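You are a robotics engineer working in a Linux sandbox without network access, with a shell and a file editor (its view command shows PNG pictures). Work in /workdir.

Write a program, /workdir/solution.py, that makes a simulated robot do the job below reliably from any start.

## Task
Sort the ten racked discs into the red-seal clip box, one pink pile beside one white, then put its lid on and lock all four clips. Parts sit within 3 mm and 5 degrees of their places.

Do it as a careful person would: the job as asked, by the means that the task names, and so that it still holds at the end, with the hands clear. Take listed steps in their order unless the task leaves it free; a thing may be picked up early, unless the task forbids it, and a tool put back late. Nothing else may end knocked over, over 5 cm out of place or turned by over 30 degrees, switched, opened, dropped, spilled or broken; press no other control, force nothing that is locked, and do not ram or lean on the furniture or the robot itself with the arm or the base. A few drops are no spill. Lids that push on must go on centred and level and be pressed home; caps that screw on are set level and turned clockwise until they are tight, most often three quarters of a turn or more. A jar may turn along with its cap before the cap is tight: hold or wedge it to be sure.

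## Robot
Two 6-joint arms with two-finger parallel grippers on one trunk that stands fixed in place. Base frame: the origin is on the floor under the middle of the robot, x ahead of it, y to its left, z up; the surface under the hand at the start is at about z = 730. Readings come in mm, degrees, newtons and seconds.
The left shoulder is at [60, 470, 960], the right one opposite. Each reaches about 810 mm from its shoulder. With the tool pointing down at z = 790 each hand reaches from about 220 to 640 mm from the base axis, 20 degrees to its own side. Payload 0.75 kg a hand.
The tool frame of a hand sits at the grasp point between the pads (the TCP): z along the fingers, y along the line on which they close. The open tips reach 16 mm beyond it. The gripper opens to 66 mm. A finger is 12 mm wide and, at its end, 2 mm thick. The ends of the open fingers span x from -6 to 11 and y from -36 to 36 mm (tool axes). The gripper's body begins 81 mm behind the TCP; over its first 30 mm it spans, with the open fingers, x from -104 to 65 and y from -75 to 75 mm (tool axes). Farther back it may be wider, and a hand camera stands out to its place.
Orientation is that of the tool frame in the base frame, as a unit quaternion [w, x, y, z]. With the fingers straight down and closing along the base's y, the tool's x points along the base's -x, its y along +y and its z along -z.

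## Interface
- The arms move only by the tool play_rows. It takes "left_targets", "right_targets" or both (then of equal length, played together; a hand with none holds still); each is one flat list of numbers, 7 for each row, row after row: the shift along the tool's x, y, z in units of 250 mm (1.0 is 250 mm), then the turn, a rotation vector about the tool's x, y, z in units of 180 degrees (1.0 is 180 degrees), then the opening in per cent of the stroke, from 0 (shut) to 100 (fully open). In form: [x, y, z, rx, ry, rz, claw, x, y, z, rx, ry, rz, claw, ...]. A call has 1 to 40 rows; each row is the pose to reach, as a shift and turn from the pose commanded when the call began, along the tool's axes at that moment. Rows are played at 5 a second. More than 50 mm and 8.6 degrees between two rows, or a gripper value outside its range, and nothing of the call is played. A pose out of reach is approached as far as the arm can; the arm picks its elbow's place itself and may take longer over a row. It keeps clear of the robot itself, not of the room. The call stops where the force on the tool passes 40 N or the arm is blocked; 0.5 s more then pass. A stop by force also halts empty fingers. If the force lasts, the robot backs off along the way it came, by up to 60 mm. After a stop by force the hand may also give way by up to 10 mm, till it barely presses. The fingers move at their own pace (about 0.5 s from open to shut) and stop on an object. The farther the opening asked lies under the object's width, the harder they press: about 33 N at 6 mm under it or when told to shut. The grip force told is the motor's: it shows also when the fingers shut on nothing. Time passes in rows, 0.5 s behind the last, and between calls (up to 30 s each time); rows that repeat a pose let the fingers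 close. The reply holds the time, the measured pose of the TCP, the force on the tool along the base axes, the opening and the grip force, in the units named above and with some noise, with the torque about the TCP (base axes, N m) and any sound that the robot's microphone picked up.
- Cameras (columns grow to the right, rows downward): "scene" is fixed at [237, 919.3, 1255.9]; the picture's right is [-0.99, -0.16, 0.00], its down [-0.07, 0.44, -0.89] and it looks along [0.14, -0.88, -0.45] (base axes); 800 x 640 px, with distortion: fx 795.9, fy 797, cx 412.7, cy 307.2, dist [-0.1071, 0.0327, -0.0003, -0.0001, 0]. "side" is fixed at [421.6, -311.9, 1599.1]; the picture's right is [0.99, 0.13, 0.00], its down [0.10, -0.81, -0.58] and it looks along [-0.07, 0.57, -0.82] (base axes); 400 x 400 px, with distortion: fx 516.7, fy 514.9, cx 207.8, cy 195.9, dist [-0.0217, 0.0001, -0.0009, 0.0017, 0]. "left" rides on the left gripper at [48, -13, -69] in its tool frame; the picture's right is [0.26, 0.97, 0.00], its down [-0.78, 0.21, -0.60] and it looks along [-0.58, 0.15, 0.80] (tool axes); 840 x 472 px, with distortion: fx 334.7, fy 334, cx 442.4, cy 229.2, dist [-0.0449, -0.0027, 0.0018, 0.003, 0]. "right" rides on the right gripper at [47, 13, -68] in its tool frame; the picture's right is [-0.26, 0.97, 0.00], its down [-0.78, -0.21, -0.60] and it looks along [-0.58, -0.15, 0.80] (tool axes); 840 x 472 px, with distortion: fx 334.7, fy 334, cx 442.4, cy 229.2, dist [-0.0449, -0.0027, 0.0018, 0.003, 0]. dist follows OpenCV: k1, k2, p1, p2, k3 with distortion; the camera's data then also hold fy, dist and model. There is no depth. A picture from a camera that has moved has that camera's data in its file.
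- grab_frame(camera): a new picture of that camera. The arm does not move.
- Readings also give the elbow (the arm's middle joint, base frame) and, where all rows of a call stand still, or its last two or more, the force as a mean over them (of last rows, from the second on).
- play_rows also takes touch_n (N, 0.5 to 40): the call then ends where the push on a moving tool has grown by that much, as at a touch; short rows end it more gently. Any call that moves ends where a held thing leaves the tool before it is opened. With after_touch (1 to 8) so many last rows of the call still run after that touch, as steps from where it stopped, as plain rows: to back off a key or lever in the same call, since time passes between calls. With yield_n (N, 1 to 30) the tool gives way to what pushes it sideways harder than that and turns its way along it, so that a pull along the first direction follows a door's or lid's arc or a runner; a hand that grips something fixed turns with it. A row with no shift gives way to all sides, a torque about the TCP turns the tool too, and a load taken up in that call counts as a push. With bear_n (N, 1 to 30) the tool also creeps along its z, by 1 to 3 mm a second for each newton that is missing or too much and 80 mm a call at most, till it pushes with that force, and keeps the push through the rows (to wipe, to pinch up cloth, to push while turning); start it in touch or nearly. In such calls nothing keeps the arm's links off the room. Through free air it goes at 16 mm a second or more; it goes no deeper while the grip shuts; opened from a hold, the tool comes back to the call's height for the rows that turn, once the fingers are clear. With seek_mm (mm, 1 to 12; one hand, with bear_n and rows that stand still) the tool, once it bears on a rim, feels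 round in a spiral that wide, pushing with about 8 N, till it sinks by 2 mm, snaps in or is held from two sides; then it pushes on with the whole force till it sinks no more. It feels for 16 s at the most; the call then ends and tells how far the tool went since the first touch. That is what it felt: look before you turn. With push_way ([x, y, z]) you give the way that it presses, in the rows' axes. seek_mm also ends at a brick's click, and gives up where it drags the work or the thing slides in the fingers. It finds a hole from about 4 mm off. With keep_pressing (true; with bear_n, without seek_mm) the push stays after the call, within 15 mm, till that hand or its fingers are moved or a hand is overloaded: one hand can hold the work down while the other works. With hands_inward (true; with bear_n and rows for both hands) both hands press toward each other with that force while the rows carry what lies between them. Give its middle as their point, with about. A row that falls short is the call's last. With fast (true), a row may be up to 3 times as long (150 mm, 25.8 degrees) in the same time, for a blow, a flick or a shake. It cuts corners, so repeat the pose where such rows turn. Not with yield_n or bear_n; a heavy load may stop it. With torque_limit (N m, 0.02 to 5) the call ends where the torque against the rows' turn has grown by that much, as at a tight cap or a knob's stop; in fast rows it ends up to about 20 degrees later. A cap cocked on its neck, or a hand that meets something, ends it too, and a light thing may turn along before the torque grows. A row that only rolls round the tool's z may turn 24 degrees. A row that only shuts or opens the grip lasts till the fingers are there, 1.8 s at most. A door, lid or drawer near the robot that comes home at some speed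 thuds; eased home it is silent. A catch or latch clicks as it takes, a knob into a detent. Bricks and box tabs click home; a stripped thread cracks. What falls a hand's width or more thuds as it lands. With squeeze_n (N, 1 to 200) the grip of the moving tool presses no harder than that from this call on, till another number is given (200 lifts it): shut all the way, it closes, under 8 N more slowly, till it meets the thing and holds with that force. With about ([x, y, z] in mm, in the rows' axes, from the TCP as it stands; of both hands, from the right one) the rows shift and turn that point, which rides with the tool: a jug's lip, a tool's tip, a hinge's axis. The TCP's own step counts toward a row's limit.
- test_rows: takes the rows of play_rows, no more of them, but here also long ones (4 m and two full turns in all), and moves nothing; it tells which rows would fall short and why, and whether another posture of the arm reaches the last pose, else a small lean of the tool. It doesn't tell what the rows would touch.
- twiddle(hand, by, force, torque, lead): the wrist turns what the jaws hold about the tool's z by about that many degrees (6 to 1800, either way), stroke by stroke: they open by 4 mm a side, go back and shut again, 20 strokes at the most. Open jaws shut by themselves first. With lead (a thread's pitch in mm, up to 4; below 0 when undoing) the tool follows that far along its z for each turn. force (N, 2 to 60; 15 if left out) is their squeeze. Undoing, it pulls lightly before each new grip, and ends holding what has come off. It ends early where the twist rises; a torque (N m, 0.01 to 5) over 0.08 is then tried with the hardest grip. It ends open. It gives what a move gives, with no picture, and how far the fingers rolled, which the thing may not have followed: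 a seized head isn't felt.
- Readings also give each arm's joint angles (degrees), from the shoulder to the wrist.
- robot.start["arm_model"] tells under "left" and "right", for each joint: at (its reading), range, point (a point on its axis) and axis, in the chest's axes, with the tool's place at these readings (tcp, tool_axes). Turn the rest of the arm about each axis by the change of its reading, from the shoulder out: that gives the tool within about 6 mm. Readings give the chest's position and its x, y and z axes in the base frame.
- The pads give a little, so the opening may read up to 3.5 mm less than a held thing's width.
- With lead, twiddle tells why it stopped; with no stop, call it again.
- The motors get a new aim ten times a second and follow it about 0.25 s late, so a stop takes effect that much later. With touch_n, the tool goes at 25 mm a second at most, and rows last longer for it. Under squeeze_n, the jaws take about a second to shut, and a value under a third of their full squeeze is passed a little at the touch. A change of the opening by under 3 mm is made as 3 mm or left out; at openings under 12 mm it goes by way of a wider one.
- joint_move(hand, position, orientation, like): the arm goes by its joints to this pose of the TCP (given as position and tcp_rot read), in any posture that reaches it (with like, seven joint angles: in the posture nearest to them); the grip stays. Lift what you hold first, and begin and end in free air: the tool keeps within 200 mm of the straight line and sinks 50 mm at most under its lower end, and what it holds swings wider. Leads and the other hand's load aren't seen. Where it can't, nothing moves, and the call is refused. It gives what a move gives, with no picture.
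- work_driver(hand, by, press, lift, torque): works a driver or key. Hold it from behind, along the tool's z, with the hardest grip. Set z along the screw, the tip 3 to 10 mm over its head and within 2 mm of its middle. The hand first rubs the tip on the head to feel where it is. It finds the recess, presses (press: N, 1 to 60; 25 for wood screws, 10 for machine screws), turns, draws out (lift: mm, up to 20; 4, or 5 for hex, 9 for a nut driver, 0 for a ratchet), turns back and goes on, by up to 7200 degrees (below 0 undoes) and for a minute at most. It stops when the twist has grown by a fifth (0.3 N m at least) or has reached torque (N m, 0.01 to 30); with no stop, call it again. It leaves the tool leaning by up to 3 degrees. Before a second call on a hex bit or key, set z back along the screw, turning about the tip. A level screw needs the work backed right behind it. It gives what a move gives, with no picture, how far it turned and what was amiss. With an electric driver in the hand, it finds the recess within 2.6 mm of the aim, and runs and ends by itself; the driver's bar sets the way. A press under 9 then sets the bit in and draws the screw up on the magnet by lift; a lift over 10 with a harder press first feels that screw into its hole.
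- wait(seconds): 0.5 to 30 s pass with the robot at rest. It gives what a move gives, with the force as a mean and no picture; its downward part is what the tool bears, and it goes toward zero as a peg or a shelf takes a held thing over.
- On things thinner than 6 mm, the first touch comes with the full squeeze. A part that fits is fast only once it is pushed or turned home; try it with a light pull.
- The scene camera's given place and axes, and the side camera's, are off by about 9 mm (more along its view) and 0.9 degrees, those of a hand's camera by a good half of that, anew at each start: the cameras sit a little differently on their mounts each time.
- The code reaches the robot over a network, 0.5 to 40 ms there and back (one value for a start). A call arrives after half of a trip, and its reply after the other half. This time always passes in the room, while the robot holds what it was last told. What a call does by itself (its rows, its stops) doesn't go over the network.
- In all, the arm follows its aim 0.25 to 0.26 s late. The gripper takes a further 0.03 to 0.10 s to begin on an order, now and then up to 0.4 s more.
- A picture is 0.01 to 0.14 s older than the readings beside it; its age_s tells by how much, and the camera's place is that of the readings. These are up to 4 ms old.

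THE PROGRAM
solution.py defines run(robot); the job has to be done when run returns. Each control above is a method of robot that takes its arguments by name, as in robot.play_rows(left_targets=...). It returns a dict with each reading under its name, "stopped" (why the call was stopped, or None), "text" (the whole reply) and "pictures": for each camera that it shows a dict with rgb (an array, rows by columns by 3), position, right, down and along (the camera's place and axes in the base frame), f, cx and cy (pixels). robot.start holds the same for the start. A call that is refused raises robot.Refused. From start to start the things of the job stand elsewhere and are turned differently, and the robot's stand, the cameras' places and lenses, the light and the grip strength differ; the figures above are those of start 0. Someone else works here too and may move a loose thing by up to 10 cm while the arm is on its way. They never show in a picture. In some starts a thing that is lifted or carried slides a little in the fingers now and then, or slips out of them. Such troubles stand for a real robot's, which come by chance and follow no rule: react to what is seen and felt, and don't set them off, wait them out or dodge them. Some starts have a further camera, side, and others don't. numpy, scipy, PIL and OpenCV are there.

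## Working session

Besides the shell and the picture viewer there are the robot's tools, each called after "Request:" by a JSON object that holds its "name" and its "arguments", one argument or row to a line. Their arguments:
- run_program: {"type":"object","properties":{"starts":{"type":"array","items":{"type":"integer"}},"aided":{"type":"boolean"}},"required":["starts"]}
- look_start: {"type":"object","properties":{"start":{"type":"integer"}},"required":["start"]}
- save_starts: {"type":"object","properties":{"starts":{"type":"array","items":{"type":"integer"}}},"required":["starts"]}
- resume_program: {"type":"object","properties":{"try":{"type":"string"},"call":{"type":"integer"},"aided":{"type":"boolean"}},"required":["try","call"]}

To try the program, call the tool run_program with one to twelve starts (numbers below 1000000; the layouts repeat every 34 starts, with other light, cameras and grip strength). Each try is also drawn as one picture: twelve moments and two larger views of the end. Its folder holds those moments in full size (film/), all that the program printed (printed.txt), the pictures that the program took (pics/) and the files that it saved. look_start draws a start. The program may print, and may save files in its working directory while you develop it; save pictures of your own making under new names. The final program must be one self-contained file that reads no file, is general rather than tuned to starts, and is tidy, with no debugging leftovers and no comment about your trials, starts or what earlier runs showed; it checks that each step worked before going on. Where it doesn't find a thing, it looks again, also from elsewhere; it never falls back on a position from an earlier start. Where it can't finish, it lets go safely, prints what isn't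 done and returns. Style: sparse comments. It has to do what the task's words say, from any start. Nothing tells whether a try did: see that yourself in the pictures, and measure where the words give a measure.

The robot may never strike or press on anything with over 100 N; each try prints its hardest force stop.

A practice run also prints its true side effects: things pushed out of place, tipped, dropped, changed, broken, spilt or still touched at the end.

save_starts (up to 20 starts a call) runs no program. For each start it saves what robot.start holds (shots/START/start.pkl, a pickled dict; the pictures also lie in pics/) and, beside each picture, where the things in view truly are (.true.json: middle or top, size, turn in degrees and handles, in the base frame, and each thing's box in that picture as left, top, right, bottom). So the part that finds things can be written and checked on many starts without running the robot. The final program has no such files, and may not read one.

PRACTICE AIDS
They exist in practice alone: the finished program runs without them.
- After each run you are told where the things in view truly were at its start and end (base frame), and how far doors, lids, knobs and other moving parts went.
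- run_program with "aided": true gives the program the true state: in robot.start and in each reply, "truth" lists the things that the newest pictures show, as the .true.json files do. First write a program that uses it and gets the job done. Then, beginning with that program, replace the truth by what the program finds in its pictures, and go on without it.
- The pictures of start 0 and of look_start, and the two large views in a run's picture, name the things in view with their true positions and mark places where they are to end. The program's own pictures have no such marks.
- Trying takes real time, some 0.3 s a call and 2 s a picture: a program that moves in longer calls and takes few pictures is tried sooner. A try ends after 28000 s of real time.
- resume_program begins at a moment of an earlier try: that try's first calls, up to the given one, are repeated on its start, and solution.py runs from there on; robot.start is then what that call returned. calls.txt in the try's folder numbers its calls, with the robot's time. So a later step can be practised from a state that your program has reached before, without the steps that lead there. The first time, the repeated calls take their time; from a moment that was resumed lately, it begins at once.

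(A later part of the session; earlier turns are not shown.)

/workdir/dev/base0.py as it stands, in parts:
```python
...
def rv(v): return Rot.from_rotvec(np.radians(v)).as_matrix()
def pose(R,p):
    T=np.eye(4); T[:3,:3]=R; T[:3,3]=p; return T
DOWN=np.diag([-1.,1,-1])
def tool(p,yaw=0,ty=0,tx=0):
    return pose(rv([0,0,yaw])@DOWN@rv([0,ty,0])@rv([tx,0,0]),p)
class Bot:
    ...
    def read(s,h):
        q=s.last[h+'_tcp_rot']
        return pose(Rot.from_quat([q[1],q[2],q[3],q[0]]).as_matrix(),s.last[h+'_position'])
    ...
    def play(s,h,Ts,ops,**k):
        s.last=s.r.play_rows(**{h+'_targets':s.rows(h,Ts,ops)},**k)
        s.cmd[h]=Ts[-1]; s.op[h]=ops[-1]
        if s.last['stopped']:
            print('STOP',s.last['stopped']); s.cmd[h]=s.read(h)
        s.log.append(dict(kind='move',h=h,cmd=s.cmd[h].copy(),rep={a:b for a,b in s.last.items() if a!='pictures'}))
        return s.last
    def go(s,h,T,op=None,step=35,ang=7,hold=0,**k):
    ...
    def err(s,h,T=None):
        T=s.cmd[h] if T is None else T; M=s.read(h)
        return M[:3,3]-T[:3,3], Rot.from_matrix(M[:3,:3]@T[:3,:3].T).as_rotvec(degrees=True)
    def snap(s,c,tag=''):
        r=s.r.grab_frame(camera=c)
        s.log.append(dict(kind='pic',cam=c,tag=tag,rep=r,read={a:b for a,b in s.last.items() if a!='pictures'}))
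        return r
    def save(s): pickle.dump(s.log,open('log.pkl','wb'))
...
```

Request:
{"name": "run_program", "arguments": {
  "starts": [0],
  "aided": true
}}

```text
start 0: the program ran to its end; ended at 52 s after 67 calls; force stops 0; side effects: none; picture: runs/004_start0/film.png
truly, at the start (base frame, mm): red-seal clip box middle [394.0, 158.0, 760.0], turned -133.0 degrees; greeting disc middle [428.0, 398.0, 775.0], turned -115.0 degrees; greeting disc middle [461.0, 383.0, 775.0], turned -115.0 degrees; greeting disc middle [494.0, 368.0, 775.0], turned -115.0 degrees; greeting disc middle [526.0, 353.0, 775.0], turned -115.0 degrees; greeting disc middle [559.0, 338.0, 775.0], turned -115.0 degrees; greeting disc middle [327.0, -4.0, 775.0], turned -90.0 degrees; greeting disc middle [363.0, -4.0, 775.0], turned -90.0 degrees; greeting disc middle [399.0, -4.0, 775.0], turned -90.0 degrees; greeting disc middle [435.0, -5.0, 775.0], turned -90.0 degrees; greeting disc middle [471.0, -5.0, 775.0], turned -90.0 degrees; red-seal lid middle [564.0, 180.0, 776.0], turned -96.0 degrees; disc rack middle [399.0, -4.0, 744.0], turned -90.0 degrees; disc rack middle [494.0, 368.0, 744.0], turned -115.0 degrees; red lid one-dot clip middle [554.0, 88.0, 780.0], turned to 0.0 degrees (shut 90.0, open 0.0); red lid four-dot clip middle [500.0, 187.0, 780.0], turned to 0.0 degrees (shut 90.0, open 0.0)
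truly, at the end (base frame, mm): red-seal clip box middle [394.0, 158.0, 760.0], turned -133.0 degrees; greeting disc middle [428.0, 398.0, 775.0], turned -115.0 degrees; greeting disc middle [461.0, 383.0, 775.0], turned -115.0 degrees; greeting disc middle [494.0, 368.0, 775.0], turned -115.0 degrees; greeting disc middle [526.0, 353.0, 775.0], turned -115.0 degrees; greeting disc middle [559.0, 338.0, 775.0], turned -115.0 degrees; greeting disc middle [327.0, -4.0, 775.0], turned -90.0 degrees; greeting disc middle [363.0, -4.0, 775.0], turned -90.0 degrees; greeting disc middle [399.0, -4.0, 775.0], turned -90.0 degrees; greeting disc middle [435.0, -5.0, 775.0], turned -90.0 degrees; greeting disc middle [471.0, -5.0, 775.0], turned -90.0 degrees; red-seal lid middle [564.0, 180.0, 776.0], turned -96.0 degrees; red lid four-dot clip middle [500.0, 187.0, 780.0], turned to 0.0 degrees (shut 90.0, open 0.0); red lid one-dot clip middle [554.0, 88.0, 780.0], turned to 0.0 degrees (shut 90.0, open 0.0); disc rack middle [399.0, -4.0, 744.0], turned -90.0 degrees; lid block middle [564.0, 180.0, 752.0], turned -96.0 degrees
truly, parts that move: red lid one-dot clip turns from 90 (shut) to 0 (open) degrees: 0 at the start, 0 to 0 on the way, 0 at the end; red lid four-dot clip turns from 90 (shut) to 0 (open) degrees: 0 at the start, 0 to 0 on the way, 0 at the end; red lid three-dot clip turns from 90 (shut) to 0 (open) degrees: 0 at the start, 0 to 0 on the way, 0 at the end
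([ 1.3,  0.5, -0.2])) [10.1, -10.5, -2.2] 35.0
1 -1 [370.3 169.7 893. ] (array([ 0.3,  0.7, -7. ]), array([ 1.3,  0.5, -0.1])) [8.9, -10.2, -2.0] 35.7
1 -1 [370.3 169.8 893. ] (array([ 0.3,  1.8, -7. ]), array([ 1.3,  0.5, -0.1])) [5.8, -5.8, -2.9] 36.4
1 -1 [370.4 169.7 893.1] (array([ 0.4,  2.7, -6.9]), array([ 1.3,  0.3, -0.1])) [1.8, -2.7, -3.8] 37.1
1 -1 [370.4 169.7 893.3] (array([ 0.4,  3.7, -6.7]), array([ 1.3,  0.3, -0.1])) [-1.6, 1.6, -4.5] 37.8
1 -1 [370.3 169.4 893.4] (array([ 0.3,  4.4, -6.6]), array([ 1.3,  0.3, -0.1])) [-1.3, 2.3, -5.5] 38.5
1 -1 [370.5 167.8 894.8] (array([ 0.5,  3.8, -5.2]), array([ 1. ,  0.3, -0.1])) [-3.5, 4.1, -3.4] 39.2
1 -2 [371.3 165.7 897.1] (array([ 1.3,  3.7, -2.9]), array([ 0.8,  0.1, -0.1])) [-4.6, 5.4, -3.4] 39.9
1 -2 [371.1 163.4 898.6] (array([ 1.1,  3.4, -1.4]), array([ 0.7, -0.1, -0.1])) [-6.7, 7.6, -2.0] 40.6
2 1 [371.5 163.4 899.3] (array([ 1.5,  3.4, -1.7]), array([ 0.6, -0.1, -0.1])) [-7.4, 7.3, -1.1] 41.4
2 1 [371.1 163.7 899.3] (array([ 1.1,  3.7, -2.7]), array([ 0.7,  0. , -0.1])) [-3.8, 4.6, -2.0] 42.1
2 1 [371.1 163.4 900. ] (array([ 1.1,  3.4, -3. ]), array([ 0.8,  0. , -0.1])) [-5.7, 6.0, -2.5] 42.8
2 1 [370.9 163.5 900.2] (array([ 0.9,  3.5, -3.8]), array([ 0.8,  0.1, -0.1])) [-4.8, 3.8, -2.7] 43.5
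2 1 [371.4 163.4 901.2] (array([ 1.4,  3.4, -3.8]), array([ 0.9,  0.1, -0.1])) [-4.7, 5.6, -2.9] 44.2
2 1 [371.3 163.4 901.4] (array([ 1.3,  3.4, -4.6]), array([ 0.9,  0.2, -0.1])) [-2.2, 1.8, -2.8] 44.9
2 2 [371.1 163.6 902.4] (array([ 1.1,  3.6, -5.6]), array([ 1.1,  0.3, -0.1])) [-2.7, 3.8, -3.1] 45.6
2 2 [370.9 163.7 902.9] (array([ 0.9,  3.7, -7.1]), array([ 1.1,  0.5, -0.1])) [-2.1, 2.5, -4.3] 46.3
2 -1 [371.  163.7 902.7] (array([ 1. ,  3.7, -6.3]), array([ 1.1,  0.5, -0.1])) [-1.1, 2.0, -2.5] 47.0
2 -1 [371.1 163.6 902.9] (array([ 1.1,  3.6, -5.1]), array([ 1.1,  0.3, -0.1])) [-1.5, 0.3, -1.9] 47.8
2 -1 [371.3 163.3 903. ] (array([ 1.3,  3.3, -4. ]), array([ 1. ,  0.3, -0.1])) [0.0, 0.5, -0.3] 48.5
2 -1 [371.7 162.8 903.4] (array([ 1.7,  2.8, -2.6]), array([ 0.9,  0.1, -0.1])) [2.1, -2.5, 0.3] 49.2
2 -1 [372.  162.5 903.4] (array([ 2. ,  2.5, -1.6]), array([ 0.8,  0. , -0.1])) [2.9, -2.2, 0.1] 49.9
2 -1 [372.4 161.9 903.4] (array([ 2.4,  1.9, -0.6]), array([ 0.6, -0.1, -0.1])) [4.2, -3.1, 2.5] 50.6
2 -2 [373.  161.3 903.2] (array([3. , 1.3, 1.2]), array([ 0.5, -0.3, -0.1])) [2.5, -2.2, 2.3] 51.3
2 -2 [373.1 161.  902.2] (array([3.1, 1. , 2.2]), array([ 0.3, -0.5, -0.1])) [2.7, -2.4, 4.4] 52.0
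```

```bash
cd /workdir && ls runs/004_start0 runs/004_start0/pics; sed -n '2,75p' runs/004_start0/printed.txt | cut -c1-200
```

```text
runs/004_start0:
calls.txt
film
film.png
log.pkl
pics
printed.txt
solution.py

runs/004_start0/pics:
000_left.json
000_left.png
000_right.json
000_right.png
000_scene.json
000_scene.png
000_side.json
000_side.png
003_left.json
003_left.png
006_left.json
006_left.png
008_left.json
008_left.png
010_left.json
010_left.png
013_left.json
013_left.png
016_left.json
016_left.png
019_left.json
019_left.png
021_left.json
021_left.png
022_scene.json
022_scene.png
['Refused', 'start']
0 (array([ 0.2,  2.9, -0.2]), array([ 0.3,  0.2, -0. ])) 0.8900418281555176 []
0.846264123916626 ['stopped', 'text', 'taken', 'truth', 'pictures']
time_s: 4.3
left_position: [500.2, 202.9, 949.8]
left_tcp_rot: [-0.002, 0.0, 1.0, 0.003]
left_wrist_force: [-14.3, 8.0, -3.9]
left_torque: [-0.1, -0.23, -0.03]
left_gripper_width: 66.0
left_grasp_force: 0.1
left_joint angles: [31.4, 34.1, 0.0, 60.8, -0.2, 85.5, 31.3]
left_elbow: [246.0, 356.9, 1175.0]
right_position: [298.5, -299.7, 998.0]
right_tcp_rot: [-0.004, 0.0, 1.0, 0.002]
right_wrist_force: [7.8, 5.5, 1.9]
right_torque: [-0.25, 0.19, 0.02]
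right_gripper_width: 66.0
right_grasp_force: 0.1
right_joint angles: [35.2, -10.9, 0.0, 114.1, 0.4, 77.1, 35.1]
right_elbow: [60.9, -469.1, 1265.7]
left joints allow a turn about the tool's z of: [200.0, -140.0]
chest position: [-0.0, 0.1, 960.1]
chest axes: [[1.0, 0.0, 0.0], [0.0, 1.0, 0.0], [0.0, 0.0, 1.0]]
taken
1 (array([-0.9,  1.7,  1.7]), array([0.3, 0.2, 0.1])) 0.5484721660614014 []
0.9271245002746582 ['stopped', 'text', 'taken', 'truth', 'pictures']
2 (array([2. , 0.4, 4.3]), array([ 0.2, -0.2,  0.1])) 0.4316089153289795 []
0.5633127689361572 ['stopped', 'text', 'taken', 'truth', 'pictures']
3 (array([ -1.3,  -0.1, -12.3]), array([0.7, 1.2, 0.2])) 1.4259440898895264 []
0.6940960884094238 ['stopped', 'text', 'taken', 'truth', 'pictures']
4 (array([ 2. ,  1.2, -1.2]), array([ 0.5,  0.2, -0. ])) 0.6884002685546875 []
0.9137570858001709 ['stopped', 'text', 'taken', 'truth', 'pictures']
5 (array([ 1.5,  0.6, -0.4]), array([ 0.5, -0. , -0.3])) 0.6149981021881104 []
0.8482296466827393 ['stopped', 'text', 'taken', 'truth', 'pictures']
6 (array([2.7, 0.2, 5.2]), array([-0. , -0.5, -0.1])) 0.4625885486602783 []
1.2172131538391113 ['stopped', 'text', 'taken', 'truth', 'pictures']
0 1 [370.3 163.1 892.1] (array([-0.7,  3.1, -7.9]), array([1.3, 0.6, 0. ])) [-1.4, 0.2, -6.2] 18.6
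0 1 [370.5 162.9 892.4] (array([-1.5,  2.9, -7.6]), array([1.3, 0.5, 0. ])) [-2.3, 1.8, -4.1] 19.3
0 1 [371.3 161.8 893.8] (array([-1.7,  1.8, -6.2]), array([ 1.1,  0.3, -0.2])) [-2.4, 3.9, -4.6] 20.0
0 1 [372.3 161.4 894.8] (array([-1.7,  1.4, -5.2]), array([ 1. ,  0.2, -0.1])) [-5.7, 2.7, -3.7] 20.7
0 1 [373.8 162.  895.4] (array([-1.2,  2. , -4.6]), array([ 0.9,  0.1, -0.1])) [-4.6, 4.8, -3.0] 21.4
0 1 [375.1 161.1 897.3] (array([-0.9,  1.1, -2.7]), array([ 0.8,  0. , -0.1])) [-7.4, 6.0, -2.1] 22.1
0 2 [377.2 161.5 898.8] (array([-0.8,  1.5, -1.2]), array([ 0.6, -0.1, -0.1])) [-7.4, 7.0, -2.0] 22.9
0 2 [379.1 161.4 899.7] (array([-0.9,  1.4, -0.3]), array([ 0.5, -0.3, -0.1])) [-8.1, 7.7, -0.8] 23.6
0 -1 [378.9 161.6 899.7] (array([-0.1,  1.6, -0.3]), array([ 0.6, -0.2, -0.1])) [-7.2, 7.6, -1.7] 24.3
0 -1 [379.  161.6 899.8] (array([ 1. ,  1.6, -0.2]), array([ 0.6, -0.2, -0.1])) [-2.5, 2.9, 1.8] 25.0
0 -1 [379.  161.6 899.7] (array([ 2. ,  1.6, -0.3]), array([ 0.6, -0.2, -0.1])) [-0.1, 0.9, 2.1] 25.7
0 -1 [378.8 161.7 899.5] (array([ 2.8,  1.7, -0.5]), array([ 0.6, -0.2, -0.1])) [4.6, -4.6, 2.3] 26.4
0 -1 [378.3 161.9 898.2] (array([ 3.3,  1.9, -1.8]), array([ 0.7, -0.1, -0.1])) [6.9, -5.7, 0.4] 27.1
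0 -1 [377.1 161.4 898. ] (array([ 3.1,  1.4, -2. ]), array([ 0.7,  0. , -0.1])) [6.9, -5.6, 0.6] 27.8
0 -2 [375.1 161.9 895.8] (array([ 3.1,  1.9, -4.2]), array([ 0.9,  0.1, -0.1])) [8.6, -7.8, 0.1] 28.6
0 -2 [372.8 162.4 894. ] (array([ 2.8,  2.4, -6. ]), array([ 1.1,  0.3, -0.1])) [8.7, -7.8, -1.3] 29.3
1 1 [372.4 162.8 893.2] (array([ 2.4,  1.8, -6.8]), array([ 1.1,  0.3, -0.1])) [9.6, -10.3, -1.0] 30.0
1 1 [371.7 163.3 892.3] (array([ 1.7,  1.3, -7.7]), array([ 1.3,  0.5, -0.1])) [11.2, -10.4, -2.1] 30.7
1 1 [371.3 163.6 892.6] (array([ 1.3,  0.6, -7.4]), array([ 1.3,  0.5, -0.1])) [9.2, -10.5, -2.1] 31.4
1 1 [370.5 164.6 892.4] (array([ 0.5,  0.6, -7.6]), array([ 1.3,  0.5, -0.1])) [9.6, -10.8, -1.2] 32.1
1 1 [370.4 165.1 892.8] (array([ 0.4,  0.1, -7.2]), array([ 1.3,  0.5, -0.1])) [9.6, -11.6, -2.2] 32.8
1 1 [370.4 165.9 892.1] (array([ 0.4, -0.1, -7.9]), array([ 1.3,  0.5, -0.1])) [10.7, -10.7, -2.0] 33.5
1 2 [371.2 167.9 892.6] (array([ 1.2, -0.1, -7.4]), array([ 1.3,  0.5, -0.1])) [9.9, -11.9, -2.3] 34.2
1 2 [370.4 169.6 892.9] (array([ 0.4, -0.4, -7.1]), array([ 1.3,  0.5, -0.2])) [10.1, -10.5, -2.2] 35.0
1 -1 [370.3 169.7 893. ] (array([ 0.3,  0.7, -7. ]), array([ 1.3,  0.5, -0.1])) [8.9, -10.2, -2.0] 35.7
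1 -1 [370.3 169.8 893. ] (array([ 0.3,  1.8, -7. ]), array([ 1.3,  0.5, -0.1])) [5.8, -5.8, -2.9] 36.4
1 -1 [370.4 169.7 893.1] (array([ 0.4,  2.7, -6.9]), array([ 1.3,  0.3, -0.1])) [1.8, -2.7, -3.8] 37.1
1 -1 [370.4 169.7 893.3] (array([ 0.4,  3.7, -6.7]), array([ 1.3,  0.3, -0.1])) [-1.6, 1.6, -4.5] 37.8
1 -1 [370.3 169.4 893.4] (array([ 0.3,  4.4, -6.6]), array([ 1.3,  0.3, -0.1])) [-1.3, 2.3, -5.5] 38.5
1 -1 [370.5 167.8 894.8] (array([ 0.5,  3.8, -5.2]), array([ 1. ,  0.3, -0.1])) [-3.5, 4.1, -3.4] 39.2
1 -2 [371.3 165.7 897.1] (array([ 1.3,  3.7, -2.9]), array([ 0.8,  0.1, -0.1])) [-4.6, 5.4, -3.4] 39.9
1 -2 [371.1 163.4 898.6] (array([ 1.1,  3.4, -1.4]), array([ 0.7, -0.1, -0.1])) [-6.7, 7.6, -2.0] 40.6
2 1 [371.5 163.4 899.3] (array([ 1.5,  3.4, -1.7]), array([ 0.6, -0.1, -0.1])) [-7.4, 7.3, -1.1] 41.4
2 1 [371.1 163.7 899.3] (array([ 1.1,  3.7, -2.7]), array([ 0.7,  0. , -0.1])) [-3.8, 4.6, -2.0] 42.1
2 1 [371.1 163.4 900. ] (array([ 1.1,  3.4, -3. ]), array([ 0.8,  0. , -0.1])) [-5.7, 6.0, -2.5] 42.8
2 1 [370.9 163.5 900.2] (array([ 0.9,  3.5, -3.8]), array([ 0.8,  0.1, -0.1])) [-4.8, 3.8, -2.7] 43.5
2 1 [371.4 163.4 901.2] (array([ 1.4,  3.4, -3.8]), array([ 0.9,  0.1, -0.1])) [-4.7, 5.6, -2.9] 44.2
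2 1 [371.3 163.4 901.4] (array([ 1.3,  3.4, -4.6]), array([ 0.9,  0.2, -0.1])) [-2.2, 1.8, -2.8] 44.9
```

View /workdir/runs/004_start0/film.png

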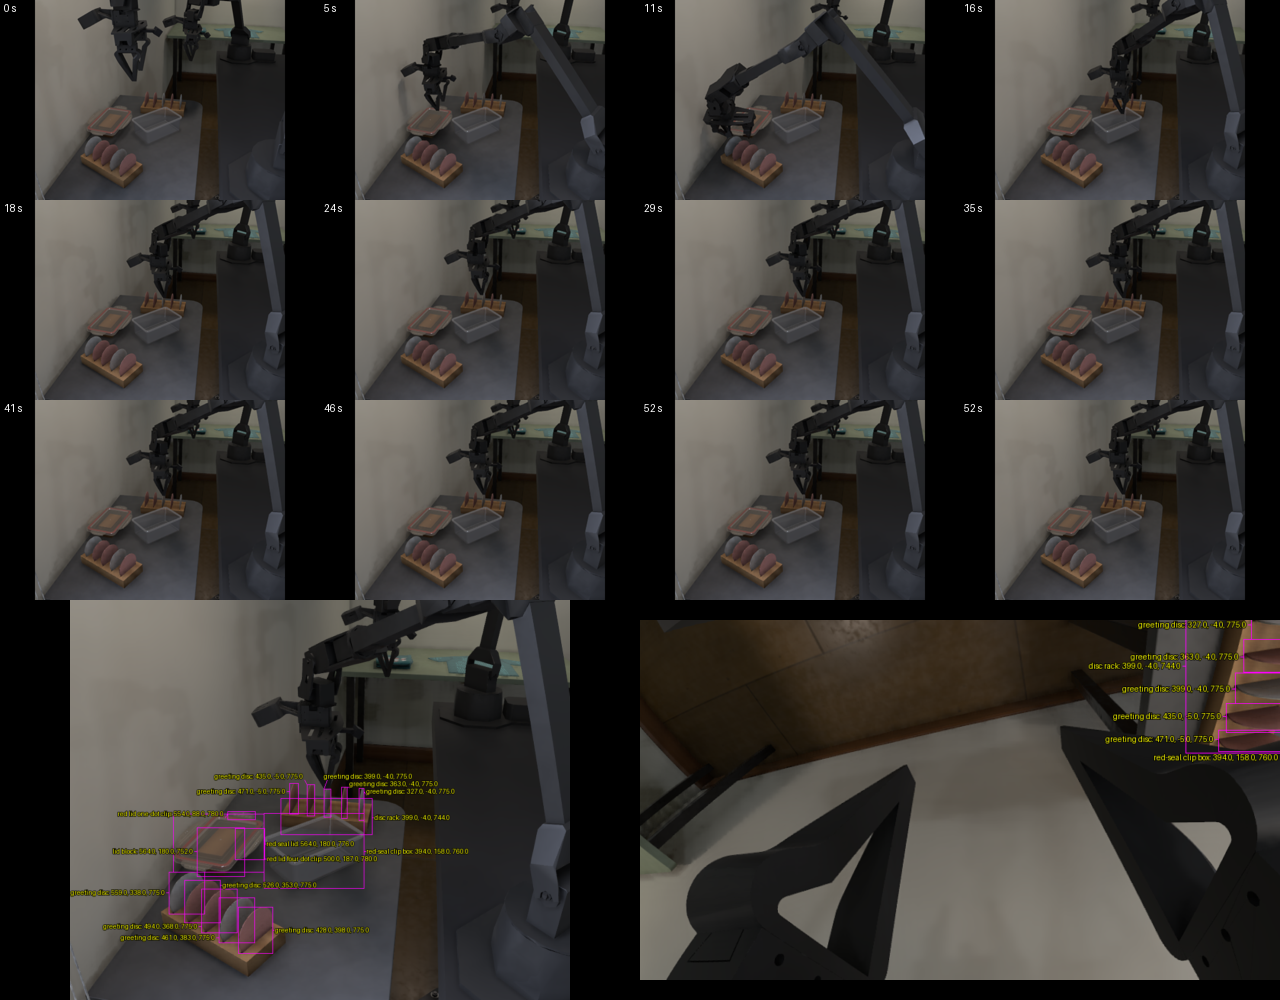

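```bash
cd /workdir && cat > dev/tile.py <<'E'
import sys,cv2,numpy as np
# tile.py scale ncols gamma files...
sc=float(sys.argv[1]); nc=int(sys.argv[2]); g=float(sys.argv[3]); ims=[]
for f in sys.argv[4:]:
    crop=None
    if '@' in f: f,c=f.split('@'); crop=[int(x) for x in c.split(',')]
    im=cv2.imread(f)
    if crop: im=im[crop[1]:crop[3],crop[0]:crop[2]]
    im=(255*(im/255.)**g).astype(np.uint8)
    im=cv2.resize(im,None,fx=sc,fy=sc,interpolation=cv2.INTER_AREA if sc<1 else cv2.INTER_CUBIC)
    cv2.putText(im,f.split('/')[-1][:-4],(5,15),0,0.5,(0,255,255),1); ims.append(im)
H=max(i.shape[0] for i in ims); W=max(i.shape[1] for i in ims)
ims=[cv2.copyMakeBorder(i,0,H-i.shape[0],0,W-i.shape[1],0) for i in ims]
while len(ims)%nc: ims.append(ims[0]*0)
cv2.imwrite('/workdir/dev/m.png',np.vstack([np.hstack(ims[i:i+nc]) for i in range(0,len(ims),nc)]))
E
P=runs/004_start0/pics; python3 dev/tile.py 1 2 0.7 $P/006_left.png $P/008_left.png $P/010_left.png $P/013_left.png $P/019_left.png $P/021_left.png
```

```text
(no output)
```

View /workdir/dev/m.png

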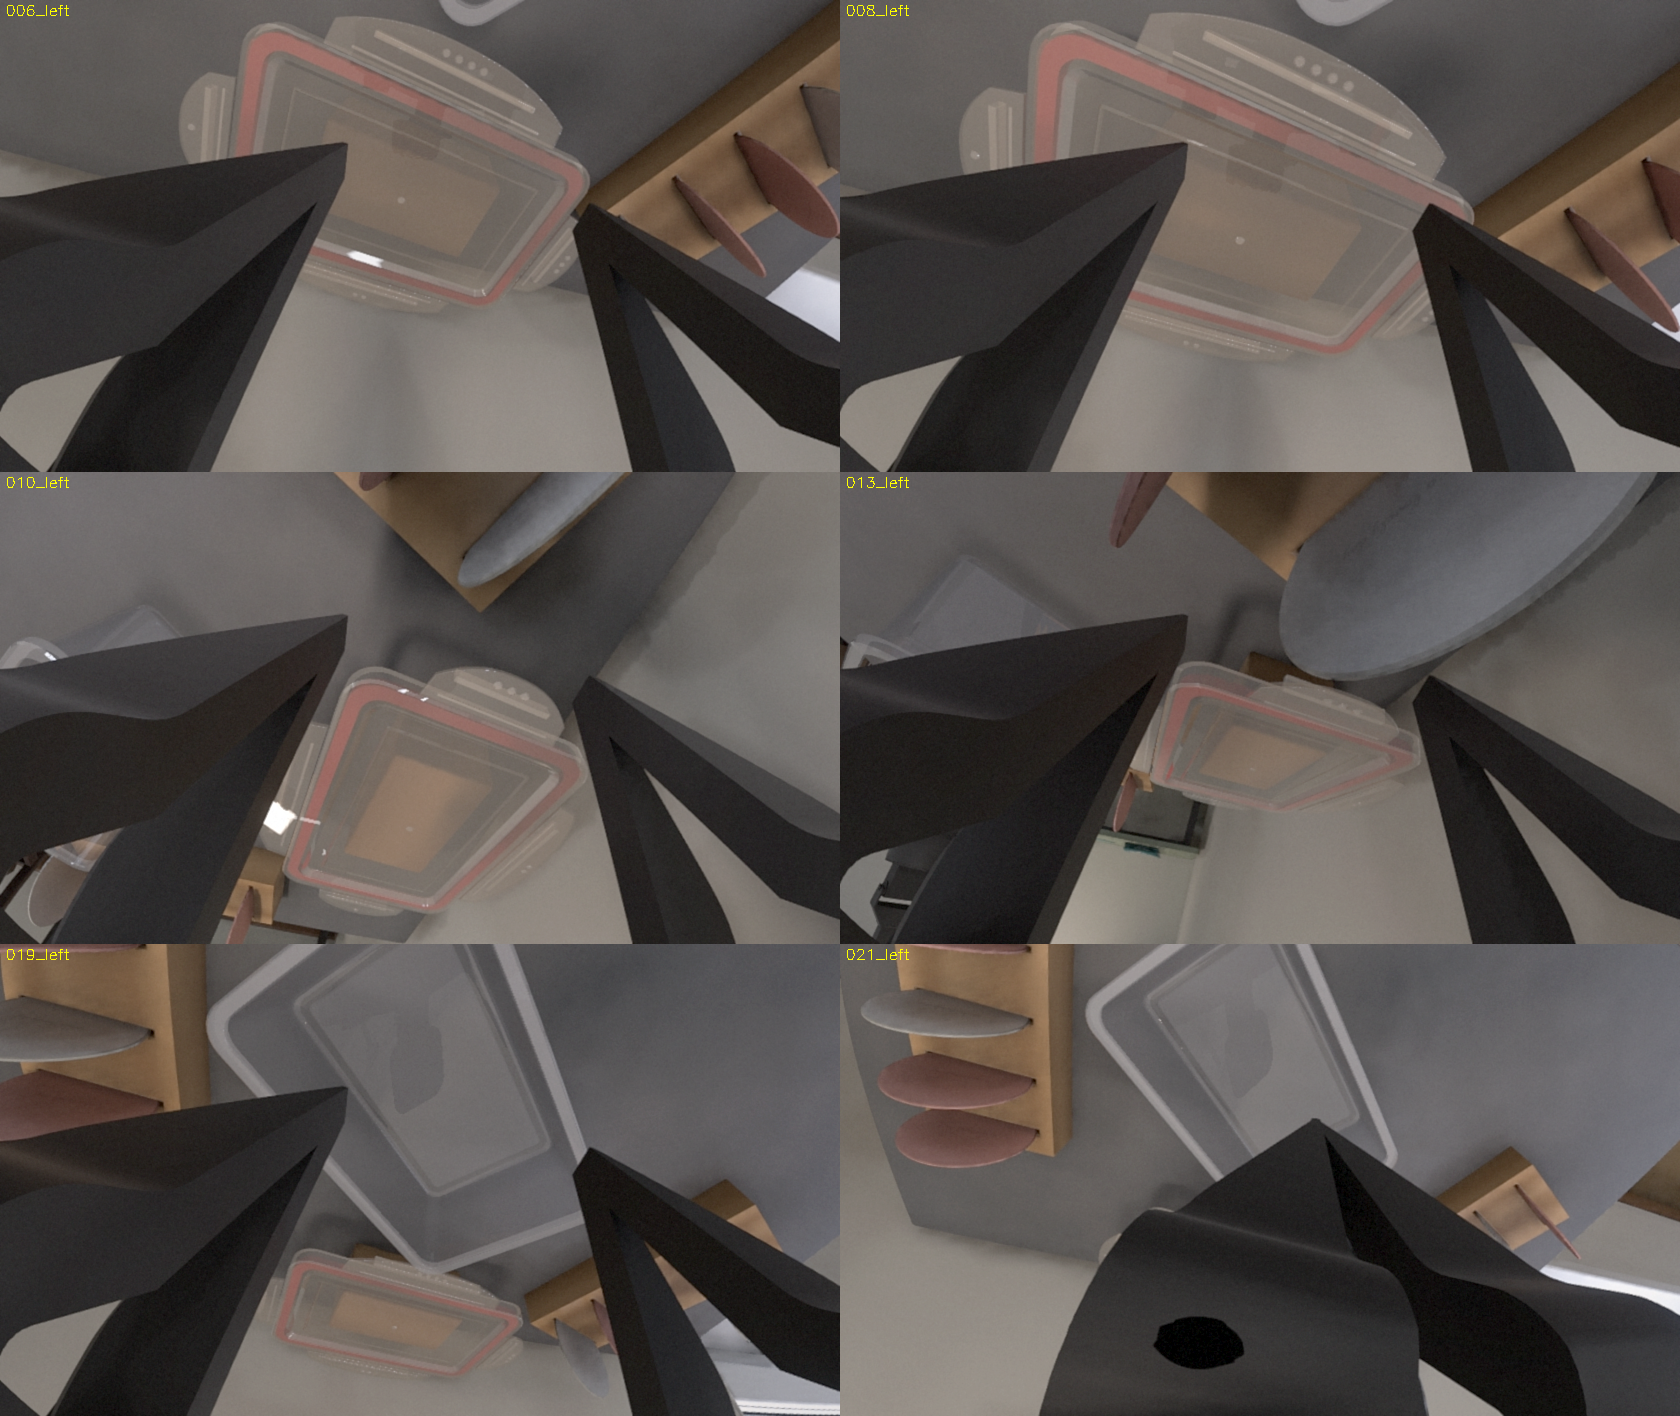

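```bash
cd /workdir && cat >> dev/base0.py <<'E'
SH={'left':np.array([60.,470,960]),'right':np.array([60.,-470,960])}
L1,L2,L3=np.hypot(300,60),300.,200.
OFF=np.degrees(np.arctan2(60,300))
SG={'left':np.array([-1,1,1,-1,1,-1.]),'right':np.ones(6)}
def fk(h,q):
    q=np.asarray(q,float)*SG[h]
    R=rv([0,0,q[0]]); p=SH[h]+R@rv([0,q[1]+OFF,0])@[0,0,L1]
    R=R@rv([0,q[1]+q[2],0]); p=p+R[:,2]*L2
    R=R@rv([0,0,q[3]])@rv([0,q[4],0])@rv([0,0,q[5]])
    return pose(R,p+R[:,2]*L3)
def ik(h,T):
    w=T[:3,3]-T[:3,2]*L3-SH[h]
    q0=np.degrees(np.arctan2(w[1],w[0])); r=np.hypot(w[0],w[1]); d=np.hypot(r,w[2])
    e=np.degrees(np.arccos(np.clip((d*d-L1*L1-L2*L2)/(2*L1*L2),-1,1)))
    a=np.degrees(np.arctan2(r,w[2])-np.arctan2(L2*np.sin(np.radians(e)),L1+L2*np.cos(np.radians(e))))
    M=(rv([0,0,q0])@rv([0,a+e,0])).T@T[:3,:3]
    return np.array([q0,a-OFF,e+OFF,np.degrees(np.arctan2(M[1,2],M[0,2])),np.degrees(np.arccos(M[2,2])),np.degrees(np.arctan2(M[2,1],-M[2,0]))])*SG[h]
def jq(rep,h): return np.delete(np.array(rep[h+'_joint angles']),2)
E
cat > dev/a1.py <<'E'
exec(open('/workdir/dev/base0.py').read())
np.set_printoptions(precision=2)
log=pickle.load(open('/workdir/runs/004_start0/log.pkl','rb'))
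prev=None
for e in log:
    if e['kind']!='move': continue
    h=e['h']; q=jq(e['rep'],h); T=fk(h,q); qc=ik(h,e['cmd'])
    print(h[0],np.round(T[:3,3]-e['rep'][h+'_position'],1),'dq',qc-prev if prev is not None else None,'err',q-qc); prev=qc
E
python3 dev/a1.py | head -45
```

```text
r [ 0.6 -0.  -0. ] dq None err [-0.11  0.14  0.16  0.4  -0.2  -0.21]
l [ 0.1 -0.8 -0.6] dq [ -3.78  44.99 -52.84  -0.     7.85  -3.78] err [-0.13  0.15 -0.1  -0.2   0.35 -0.23]
l [ 0.7 -0.  -0.3] dq [ -0.21   9.16   1.06   0.   -10.22  -0.21] err [-0.03 -0.01 -0.26 -0.3   0.67  0.07]
l [ 0.1 -0.2 -0.6] dq [ 0.    2.91  2.54  0.   -5.45 -0.  ] err [-0.03  0.08 -0.89 -0.3   0.82  0.07]
l [ 0.5  0.3 -0. ] dq [ -11.35   -3.33    4.28   -0.     -0.95 -101.35] err [ 0.12  1.8  -0.87 -0.3   0.37  0.42]
l [ 0.7  0.1 -0. ] dq [-10.19   0.02  10.39  29.65 -11.2  -26.28] err [ 0.    0.59 -1.07 -0.85  0.47  0.59]
l [ 0.4 -0.2 -0.4] dq [ 19.63 -22.15   7.69 -29.65  15.25 125.72] err [-0.23  1.24  0.24  0.   -0.18 -0.53]
l [ 0.4 -0.1 -0.5] dq [15.57  0.32  5.61 -0.   -5.93 15.57] err [-0.1   0.42 -0.47 -0.3   0.35 -0.2 ]
l [ 0.1 -0.3 -0.5] dq [ 0.    5.33  4.15 -0.   -9.48  0.  ] err [-0.1  -0.31 -0.52 -0.4   0.53 -0.1 ]
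l [ 0.6 -0.3 -0.6] dq [ 0.   -5.33 -4.15  0.    9.48  0.  ] err [-0.1   1.22  0.13 -0.5   0.15  0.1 ]
l [ 0.2 -0.2 -0.3] dq [-0.09  0.12 -0.2   0.    0.07 -0.09] err [-0.01  1.    0.12 -0.5   0.18  0.19]
l [ 0.4 -0.4 -0.1] dq [-0.09  0.12 -0.2   0.    0.07 -0.09] err [ 0.08  0.87  0.22 -0.5   0.11  0.28]
l [ 0.5 -0.2 -0.1] dq [-0.09  0.12 -0.2   0.    0.07 -0.09] err [ 0.18  0.75  0.12 -0.5   0.13  0.18]
l [ 0.3 -0.6 -0.2] dq [-0.09  0.12 -0.2   0.    0.07 -0.09] err [ 0.27  0.63  0.12 -0.5   0.06  0.27]
l [ 0.3 -0.5 -0.3] dq [-0.09  0.12 -0.2   0.    0.07 -0.09] err [ 0.16  0.5   0.22 -0.5  -0.02  0.16]
l [-0.2 -0.5 -0.3] dq [-0.09  0.12 -0.2   0.    0.08 -0.09] err [ 0.25  0.38  0.02 -0.5   0.21  0.25]
l [-0.  -0.9 -0.3] dq [-0.18  0.25 -0.4   0.    0.15 -0.18] err [ 0.23  0.13  0.12 -0.5   0.06  0.23]
l [ 0.  -0.6 -0.6] dq [-0.18  0.25 -0.41  0.    0.15 -0.18] err [ 0.21 -0.03  0.22 -0.5   0.    0.21]
l [ 0.4 -0.9 -0.1] dq [ 0.09 -0.13  0.2   0.   -0.08  0.09] err [ 0.12  0.1  -0.08 -0.5   0.18  0.12]
l [ 0.3 -0.9 -0.2] dq [ 0.09 -0.13  0.2   0.   -0.08  0.09] err [ 0.03  0.23 -0.28 -0.5   0.26  0.03]
l [ 0.3 -0.9 -0.1] dq [ 0.09 -0.13  0.2   0.   -0.08  0.09] err [-0.06  0.35 -0.48 -0.5   0.33 -0.06]
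l [ 0.1 -0.6 -0.4] dq [ 0.09 -0.13  0.2   0.   -0.08  0.09] err [-0.15  0.48 -0.58 -0.5   0.41 -0.15]
l [ 0.  -0.3 -0. ] dq [ 0.09 -0.12  0.2   0.   -0.08  0.09] err [-0.24  0.6  -0.58 -0.5   0.38 -0.14]
l [ 0.7 -0.4  0.2] dq [ 0.09 -0.12  0.2   0.   -0.07  0.09] err [-0.23  0.73 -0.78 -0.5   0.46 -0.13]
l [ 0.1 -0.5 -0. ] dq [ 0.18 -0.25  0.4   0.   -0.15  0.18] err [-0.22  0.97 -0.68 -0.5   0.41 -0.12]
l [ 0.5 -0.2 -0.1] dq [ 0.18 -0.25  0.39  0.   -0.15  0.18] err [-0.3   1.22 -0.67 -0.5   0.45 -0.2 ]
l [-0.1 -0.6 -0.3] dq [-0.09 -0.12  0.2   0.   -0.07 -0.09] err [-0.11  1.34 -0.67 -0.5   0.42 -0.11]
l [ 0.  -0.6 -0.3] dq [-0.09 -0.12  0.19  0.   -0.07 -0.09] err [-0.01  1.47 -0.66 -0.5   0.4  -0.01]
l [ 0.1 -0.6 -0.3] dq [-0.09 -0.12  0.19  0.   -0.07 -0.09] err [ 0.08  1.49 -0.76 -0.5   0.47  0.08]
l [-0.1 -0.6 -0.5] dq [-0.09 -0.12  0.19  0.   -0.07 -0.09] err [ 0.17  1.41 -0.55 -0.5   0.34  0.17]
l [ 0.3 -0.3 -0.6] dq [-0.09 -0.12  0.19  0.   -0.07 -0.09] err [ 0.17  1.43 -0.64 -0.5   0.41  0.17]
l [-0.3 -0.5 -0.8] dq [-0.09 -0.12  0.19  0.   -0.07 -0.09] err [ 0.26  1.55 -0.63 -0.5   0.38  0.26]
l [ 0.3 -0.7 -0.3] dq [-0.19 -0.24  0.38  0.   -0.14 -0.19] err [ 0.15  1.59 -0.92 -0.5   0.52  0.25]
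l [-0.  -0.3 -0.4] dq [-0.19 -0.24  0.38  0.   -0.14 -0.19] err [ 0.24  1.43 -0.7  -0.5   0.46  0.24]
l [ 0.1 -0.4 -0.5] dq [ 0.1   0.12 -0.19  0.    0.07  0.1 ] err [ 0.14  1.31 -0.51 -0.5   0.39  0.14]
l [ 0.1 -0.5 -0.5] dq [ 0.09  0.12 -0.19  0.    0.07  0.09] err [ 0.05  1.19 -0.32 -0.5   0.32  0.05]
l [ 0.2 -0.1 -0.6] dq [ 0.09  0.12 -0.19  0.    0.07  0.09] err [-0.05  1.07 -0.13 -0.6   0.25 -0.05]
l [ 0.2 -0.1 -0.8] dq [ 0.09  0.12 -0.19  0.    0.07  0.09] err [-0.14  0.95  0.07 -0.6   0.18 -0.14]
l [ 0.7 -0.2 -0.4] dq [ 0.09  0.12 -0.19  0.    0.07  0.09] err [-0.23  0.83  0.16 -0.6   0.11 -0.13]
l [ 0.2 -0.4 -0.4] dq [ 0.09  0.12 -0.19  0.    0.07  0.09] err [-0.13  0.71  0.05 -0.6   0.24 -0.13]
l [ 0.2 -0.2 -0.8] dq [ 0.19  0.24 -0.39  0.    0.14  0.19] err [-0.21  0.47  0.04 -0.6   0.2  -0.11]
l [ 0.3  0.1 -0.9] dq [ 0.19  0.25 -0.39  0.    0.14  0.19] err [-0.2   0.22  0.13 -0.6   0.15 -0.1 ]
l [ 0.4 -0.5 -0.6] dq [ 0.   -0.07 -0.09  0.    0.16  0.  ] err [-0.2   0.3   0.02 -0.6   0.09 -0.1 ]
l [ 0.6 -0.5 -0.6] dq [ 0.   -0.07 -0.09  0.    0.16 -0.  ] err [-0.2   0.37  0.11 -0.6   0.02 -0.1 ]
l [ 0.6 -0.2 -0.4] dq [ 0.   -0.07 -0.09  0.    0.16  0.  ] err [-0.2   0.44 -0.   -0.6   0.16 -0.1 ]
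```

```bash
cd /workdir && cat >> dev/base0.py <<'E'
def quat(R):
    q=Rot.from_matrix(R).as_quat(); return [float(q[3]),float(q[0]),float(q[1]),float(q[2])]
def jmove(b,h,T):
    b.last=b.r.joint_move(hand=h,position=[float(x) for x in T[:3,3]],orientation=quat(T[:3,:3])); b.cmd[h]=T
    b.log.append(dict(kind='move',h=h,cmd=T.copy(),rep={a:c for a,c in b.last.items() if a!='pictures'}))
def jgo(b,h,T,op=None):
    q0,q1=ik(h,b.cmd[h]),ik(h,T); op=b.op[h] if op is None else op
    n=1
    while True:
        Ts=[fk(h,q0+(q1-q0)*i/n) for i in range(n+1)]
        if all(np.linalg.norm(A[:3,3]-B[:3,3])<40 and Rot.from_matrix(A[:3,:3].T@B[:3,:3]).magnitude()<np.radians(8) for A,B in zip(Ts,Ts[1:])): break
        n+=1
    Ts=Ts[1:]
    for i in range(0,n,40): b.play(h,Ts[i:i+40],[op]*len(Ts[i:i+40]))
def okq(h,T):
    q=ik(h,T)
    return np.linalg.norm(fk(h,q)[:3,3]-T[:3,3])<0.5 and -100<q[1]<66 and 20<q[2]<170 and abs(q[3])<160 and 15<q[4]<120 and abs(q[5])<165
E
cat > dev/e2.py <<'E'
def run(robot):
    b=Bot(robot); rng=np.random.default_rng(1)
    th=robot.start['truth']
    th=th['things'] if isinstance(th,dict) else th
    box=np.array([t for t in th if 'clip box' in t['name']][0]['centre'])
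    park={'left':tool([300,480,1050]),'right':tool([300,-400,1050])}
    for h in('left','right'): jmove(b,h,park[h]); print(b.err(h))
    for h in('left','right'):
        sg=1 if h=='left' else -1
        jgo(b,h,tool([400,sg*300,1100],0,-50))
        for op in(66,50,35,20,10,0):
            b.go(h,b.cmd[h],op,hold=4); b.snap(h,'finger')
        if h=='left':
            c=robot.start['pictures']['scene']['position']
            p=np.array([400,300,960]); az=np.degrees(np.arctan2(c[1]-p[1],c[0]-p[0])); el=np.degrees(np.arctan2(c[2]-p[2]-60,np.hypot(*(c[:2]-p[:2]))))
            for op in (0,66):
                for yw in(0,-90):
                    T=tool(p,az-90+yw); ax=rv([0,0,az])@[0,1,0]; T[:3,:3]=rv(-el*ax)@T[:3,:3]
                    if okq(h,T): jgo(b,h,T,op); b.snap('scene','hull')
        n=0
        for it in range(3000):
            R=rv([0,0,rng.uniform(-180,180)]); a=rng.uniform(0,2*np.pi); R=rv(rng.uniform(0,45)*np.array([np.cos(a),np.sin(a),0]))@R@DOWN
            look=R@np.array([-0.3,0,0.95]); 
            if look[2]>-0.65: continue
            cam=box-look*rng.uniform(170,300); T=pose(R,cam-R@[48,0,-69])
            if T[2,3]<870 or T[0,3]>480 or not okq(h,T) or (T@[-130,0,-130,1])[0]>570 or (T@[-130,0,-130,1])[2]<880 or (T@[0,0,-200,1])[0]<250: continue
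            U=b.cmd[h].copy(); U[2,3]=max(U[2,3],960)
            if okq(h,U): b.go(h,U)
            U=T.copy(); U[2,3]=max(U[2,3],960)
            if okq(h,U): jgo(b,h,U,66)
            jgo(b,h,T,66); b.snap(h,'view'); n+=1
            if n>=16: break
        U=b.cmd[h].copy(); U[2,3]=1000
        if okq(h,U): b.go(h,U)
        jgo(b,h,park[h])
    b.snap('scene','end'); b.save()
E
cat dev/base0.py dev/e2.py > solution.py
```

```text
(no output)
```

Request:
{"name": "run_program", "arguments": {
  "starts": [9,14,21],
  "aided": true
}}

```text
start 9: the program ran to its end; ended at 217 s after 165 calls; force stops 0; side effects: none; picture: runs/005_start9/film.png
truly, at the start (base frame, mm): red-seal clip box middle [338.0, 102.0, 760.0], turned -42.0 degrees; greeting disc middle [340.0, 297.0, 775.0], turned -67.0 degrees; greeting disc middle [373.0, 311.0, 775.0], turned -67.0 degrees; greeting disc middle [406.0, 325.0, 775.0], turned -67.0 degrees; greeting disc middle [439.0, 339.0, 775.0], turned -67.0 degrees; greeting disc middle [473.0, 353.0, 775.0], turned -67.0 degrees; greeting disc middle [228.0, -94.0, 775.0], turned -99.0 degrees; greeting disc middle [263.0, -100.0, 775.0], turned -99.0 degrees; greeting disc middle [299.0, -106.0, 775.0], turned -99.0 degrees; greeting disc middle [334.0, -112.0, 775.0], turned -99.0 degrees; greeting disc middle [370.0, -118.0, 775.0], turned -99.0 degrees; red-seal lid middle [493.0, 10.0, 776.0], turned -111.0 degrees; red lid four-dot clip middle [433.0, 33.0, 780.0], turned to 0.0 degrees (shut 90.0, open 0.0); red lid one-dot clip middle [460.0, -76.0, 780.0], turned to 0.0 degrees (shut 90.0, open 0.0); disc rack middle [299.0, -106.0, 744.0], turned -99.0 degrees; lid block middle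 [493.0, 10.0, 752.0], turned -111.0 degrees
truly, at the end (base frame, mm): red-seal clip box middle [338.0, 102.0, 760.0], turned -42.0 degrees; greeting disc middle [340.0, 297.0, 775.0], turned -67.0 degrees; greeting disc middle [373.0, 311.0, 775.0], turned -67.0 degrees; greeting disc middle [406.0, 325.0, 775.0], turned -67.0 degrees; greeting disc middle [439.0, 339.0, 775.0], turned -67.0 degrees; greeting disc middle [473.0, 353.0, 775.0], turned -67.0 degrees; greeting disc middle [228.0, -94.0, 775.0], turned -99.0 degrees; greeting disc middle [263.0, -100.0, 775.0], turned -99.0 degrees; greeting disc middle [299.0, -106.0, 775.0], turned -99.0 degrees; greeting disc middle [334.0, -112.0, 775.0], turned -99.0 degrees; greeting disc middle [370.0, -118.0, 775.0], turned -99.0 degrees; red-seal lid middle [493.0, 10.0, 776.0], turned -111.0 degrees; disc rack middle [406.0, 325.0, 744.0], turned -67.0 degrees; disc rack middle [299.0, -106.0, 744.0], turned -99.0 degrees; red lid one-dot clip middle [460.0, -76.0, 780.0], turned to 0.0 degrees (shut 90.0, open 0.0)
truly, parts that move: red lid four-dot clip turns from 90 (shut) to 0 (open) degrees: 0 at the start, 0 to 0 on the way, 0 at the end; red lid one-dot clip turns from 90 (shut) to 0 (open) degrees: 0 at the start, 0 to 0 on the way, 0 at the end; red lid three-dot clip turns from 90 (shut) to 0 (open) degrees: 0 at the start, 0 to 0 on the way, 0 at the end
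(array([ 2.3, -0.9, -4. ]), array([-0.1,  0.8, -0.1]))
(array([ 1.3,  1.4, -3.8]), array([-0.2,  0.6,  0. ]))

start 14: the program ran to its end; ended at 202 s after 165 calls; force stops 0; side effects: none; picture: runs/005_start14/film.png
truly, at the start (base frame, mm): red-seal clip box middle [324.0, 28.0, 760.0], turned 53.0 degrees; greeting disc middle [350.0, 302.0, 775.0], turned -118.0 degrees; greeting disc middle [381.0, 285.0, 775.0], turned -118.0 degrees; greeting disc middle [413.0, 268.0, 775.0], turned -118.0 degrees; greeting disc middle [445.0, 252.0, 775.0], turned -118.0 degrees; greeting disc middle [477.0, 235.0, 775.0], turned -118.0 degrees; greeting disc middle [253.0, -128.0, 775.0], turned -97.0 degrees; greeting disc middle [289.0, -133.0, 775.0], turned -97.0 degrees; greeting disc middle [325.0, -138.0, 775.0], turned -97.0 degrees; greeting disc middle [360.0, -142.0, 775.0], turned -97.0 degrees; greeting disc middle [396.0, -147.0, 775.0], turned -97.0 degrees; red-seal lid middle [514.0, 71.0, 776.0], turned -91.0 degrees; disc rack middle [325.0, -138.0, 744.0], turned -97.0 degrees; red lid one-dot clip middle [513.0, -22.0, 780.0], turned to 0.0 degrees (shut 90.0, open 0.0); red lid four-dot clip middle [449.0, 72.0, 780.0], turned to 0.0 degrees (shut 90.0, open 0.0); red lid three-dot clip middle [515.0, 163.0, 780.0], turned to 0.0 degrees (shut 90.0, open 0.0)
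truly, at the end (base frame, mm): red-seal clip box middle [324.0, 28.0, 760.0], turned 53.0 degrees; greeting disc middle [350.0, 302.0, 775.0], turned -118.0 degrees; greeting disc middle [381.0, 285.0, 775.0], turned -118.0 degrees; greeting disc middle [413.0, 268.0, 775.0], turned -118.0 degrees; greeting disc middle [445.0, 252.0, 775.0], turned -118.0 degrees; greeting disc middle [477.0, 235.0, 775.0], turned -118.0 degrees; greeting disc middle [253.0, -128.0, 775.0], turned -97.0 degrees; greeting disc middle [289.0, -133.0, 775.0], turned -97.0 degrees; greeting disc middle [325.0, -138.0, 775.0], turned -97.0 degrees; greeting disc middle [360.0, -142.0, 775.0], turned -97.0 degrees; greeting disc middle [396.0, -147.0, 775.0], turned -97.0 degrees; red-seal lid middle [514.0, 71.0, 776.0], turned -91.0 degrees; disc rack middle [413.0, 268.0, 744.0], turned -118.0 degrees; disc rack middle [325.0, -138.0, 744.0], turned -97.0 degrees
truly, parts that move: red lid one-dot clip turns from 90 (shut) to 0 (open) degrees: 0 at the start, 0 to 0 on the way, 0 at the end; red lid four-dot clip turns from 90 (shut) to 0 (open) degrees: 0 at the start, 0 to 0 on the way, 0 at the end; red lid three-dot clip turns from 90 (shut) to 0 (open) degrees: 0 at the start, 0 to 0 on the way, 0 at the end
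(array([ 0.7, -1.1, -2.9]), array([-0.1,  0.8, -0.2]))
(array([ 1.8,  1.6, -3.7]), array([-0.2,  0.7,  0.1]))

start 21: the program ran to its end; ended at 202 s after 160 calls; force stops 0; side effects: none; picture: runs/005_start21/film.png
truly, at the start (base frame, mm): red-seal clip box middle [311.0, 50.0, 760.0], turned 148.0 degrees; greeting disc middle [349.0, 252.0, 775.0], turned -111.0 degrees; greeting disc middle [382.0, 239.0, 775.0], turned -111.0 degrees; greeting disc middle [416.0, 226.0, 775.0], turned -111.0 degrees; greeting disc middle [449.0, 213.0, 775.0], turned -111.0 degrees; greeting disc middle [483.0, 199.0, 775.0], turned -111.0 degrees; greeting disc middle [339.0, -179.0, 775.0], turned -64.0 degrees; greeting disc middle [371.0, -163.0, 775.0], turned -64.0 degrees; greeting disc middle [404.0, -147.0, 775.0], turned -64.0 degrees; greeting disc middle [436.0, -131.0, 775.0], turned -64.0 degrees; greeting disc middle [468.0, -115.0, 775.0], turned -64.0 degrees; red-seal lid middle [489.0, 40.0, 776.0], turned -91.0 degrees; red lid four-dot clip middle [424.0, 42.0, 780.0], turned to 0.0 degrees (shut 90.0, open 0.0); red lid three-dot clip middle [491.0, 133.0, 780.0], turned to 0.0 degrees (shut 90.0, open 0.0); disc rack middle [416.0, 226.0, 744.0], turned -111.0 degrees; lid block middle [489.0, 40.0, 752.0], turned -91.0 degrees
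truly, at the end (base frame, mm): red-seal clip box middle [311.0, 50.0, 760.0], turned 148.0 degrees; greeting disc middle [349.0, 252.0, 775.0], turned -111.0 degrees; greeting disc middle [382.0, 239.0, 775.0], turned -111.0 degrees; greeting disc middle [416.0, 226.0, 775.0], turned -111.0 degrees; greeting disc middle [449.0, 213.0, 775.0], turned -111.0 degrees; greeting disc middle [483.0, 199.0, 775.0], turned -111.0 degrees; greeting disc middle [339.0, -179.0, 775.0], turned -64.0 degrees; greeting disc middle [371.0, -163.0, 775.0], turned -64.0 degrees; greeting disc middle [404.0, -147.0, 775.0], turned -64.0 degrees; greeting disc middle [436.0, -131.0, 775.0], turned -64.0 degrees; greeting disc middle [468.0, -115.0, 775.0], turned -64.0 degrees; red-seal lid middle [489.0, 40.0, 776.0], turned -91.0 degrees; disc rack middle [404.0, -147.0, 744.0], turned -64.0 degrees; disc rack middle [416.0, 226.0, 744.0], turned -111.0 degrees
truly, parts that move: red lid four-dot clip turns from 90 (shut) to 0 (open) degrees: 0 at the start, 0 to 0 on the way, 0 at the end; red lid three-dot clip turns from 90 (shut) to 0 (open) degrees: 0 at the start, 0 to 0 on the way, 0 at the end; red lid one-dot clip turns from 90 (shut) to 0 (open) degrees: 0 at the start, 0 to 0 on the way, 0 at the end
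(array([ 2. , -0.7, -3. ]), array([0. , 0.3, 0. ]))
(array([ 0.6,  0.5, -3.9]), array([-0.5,  1.3, -0.1]))
```

```bash
cd /workdir && P=runs/005_start9/pics; ls $P/*scene.png; F=$(ls $P/*scene.png | sed -n '2,5p'); python3 dev/tile.py 0.9 2 0.6 $F
```

```text
runs/005_start9/pics/000_scene.png
runs/005_start9/pics/020_scene.png
runs/005_start9/pics/022_scene.png
runs/005_start9/pics/024_scene.png
runs/005_start9/pics/026_scene.png
runs/005_start9/pics/191_scene.png
```

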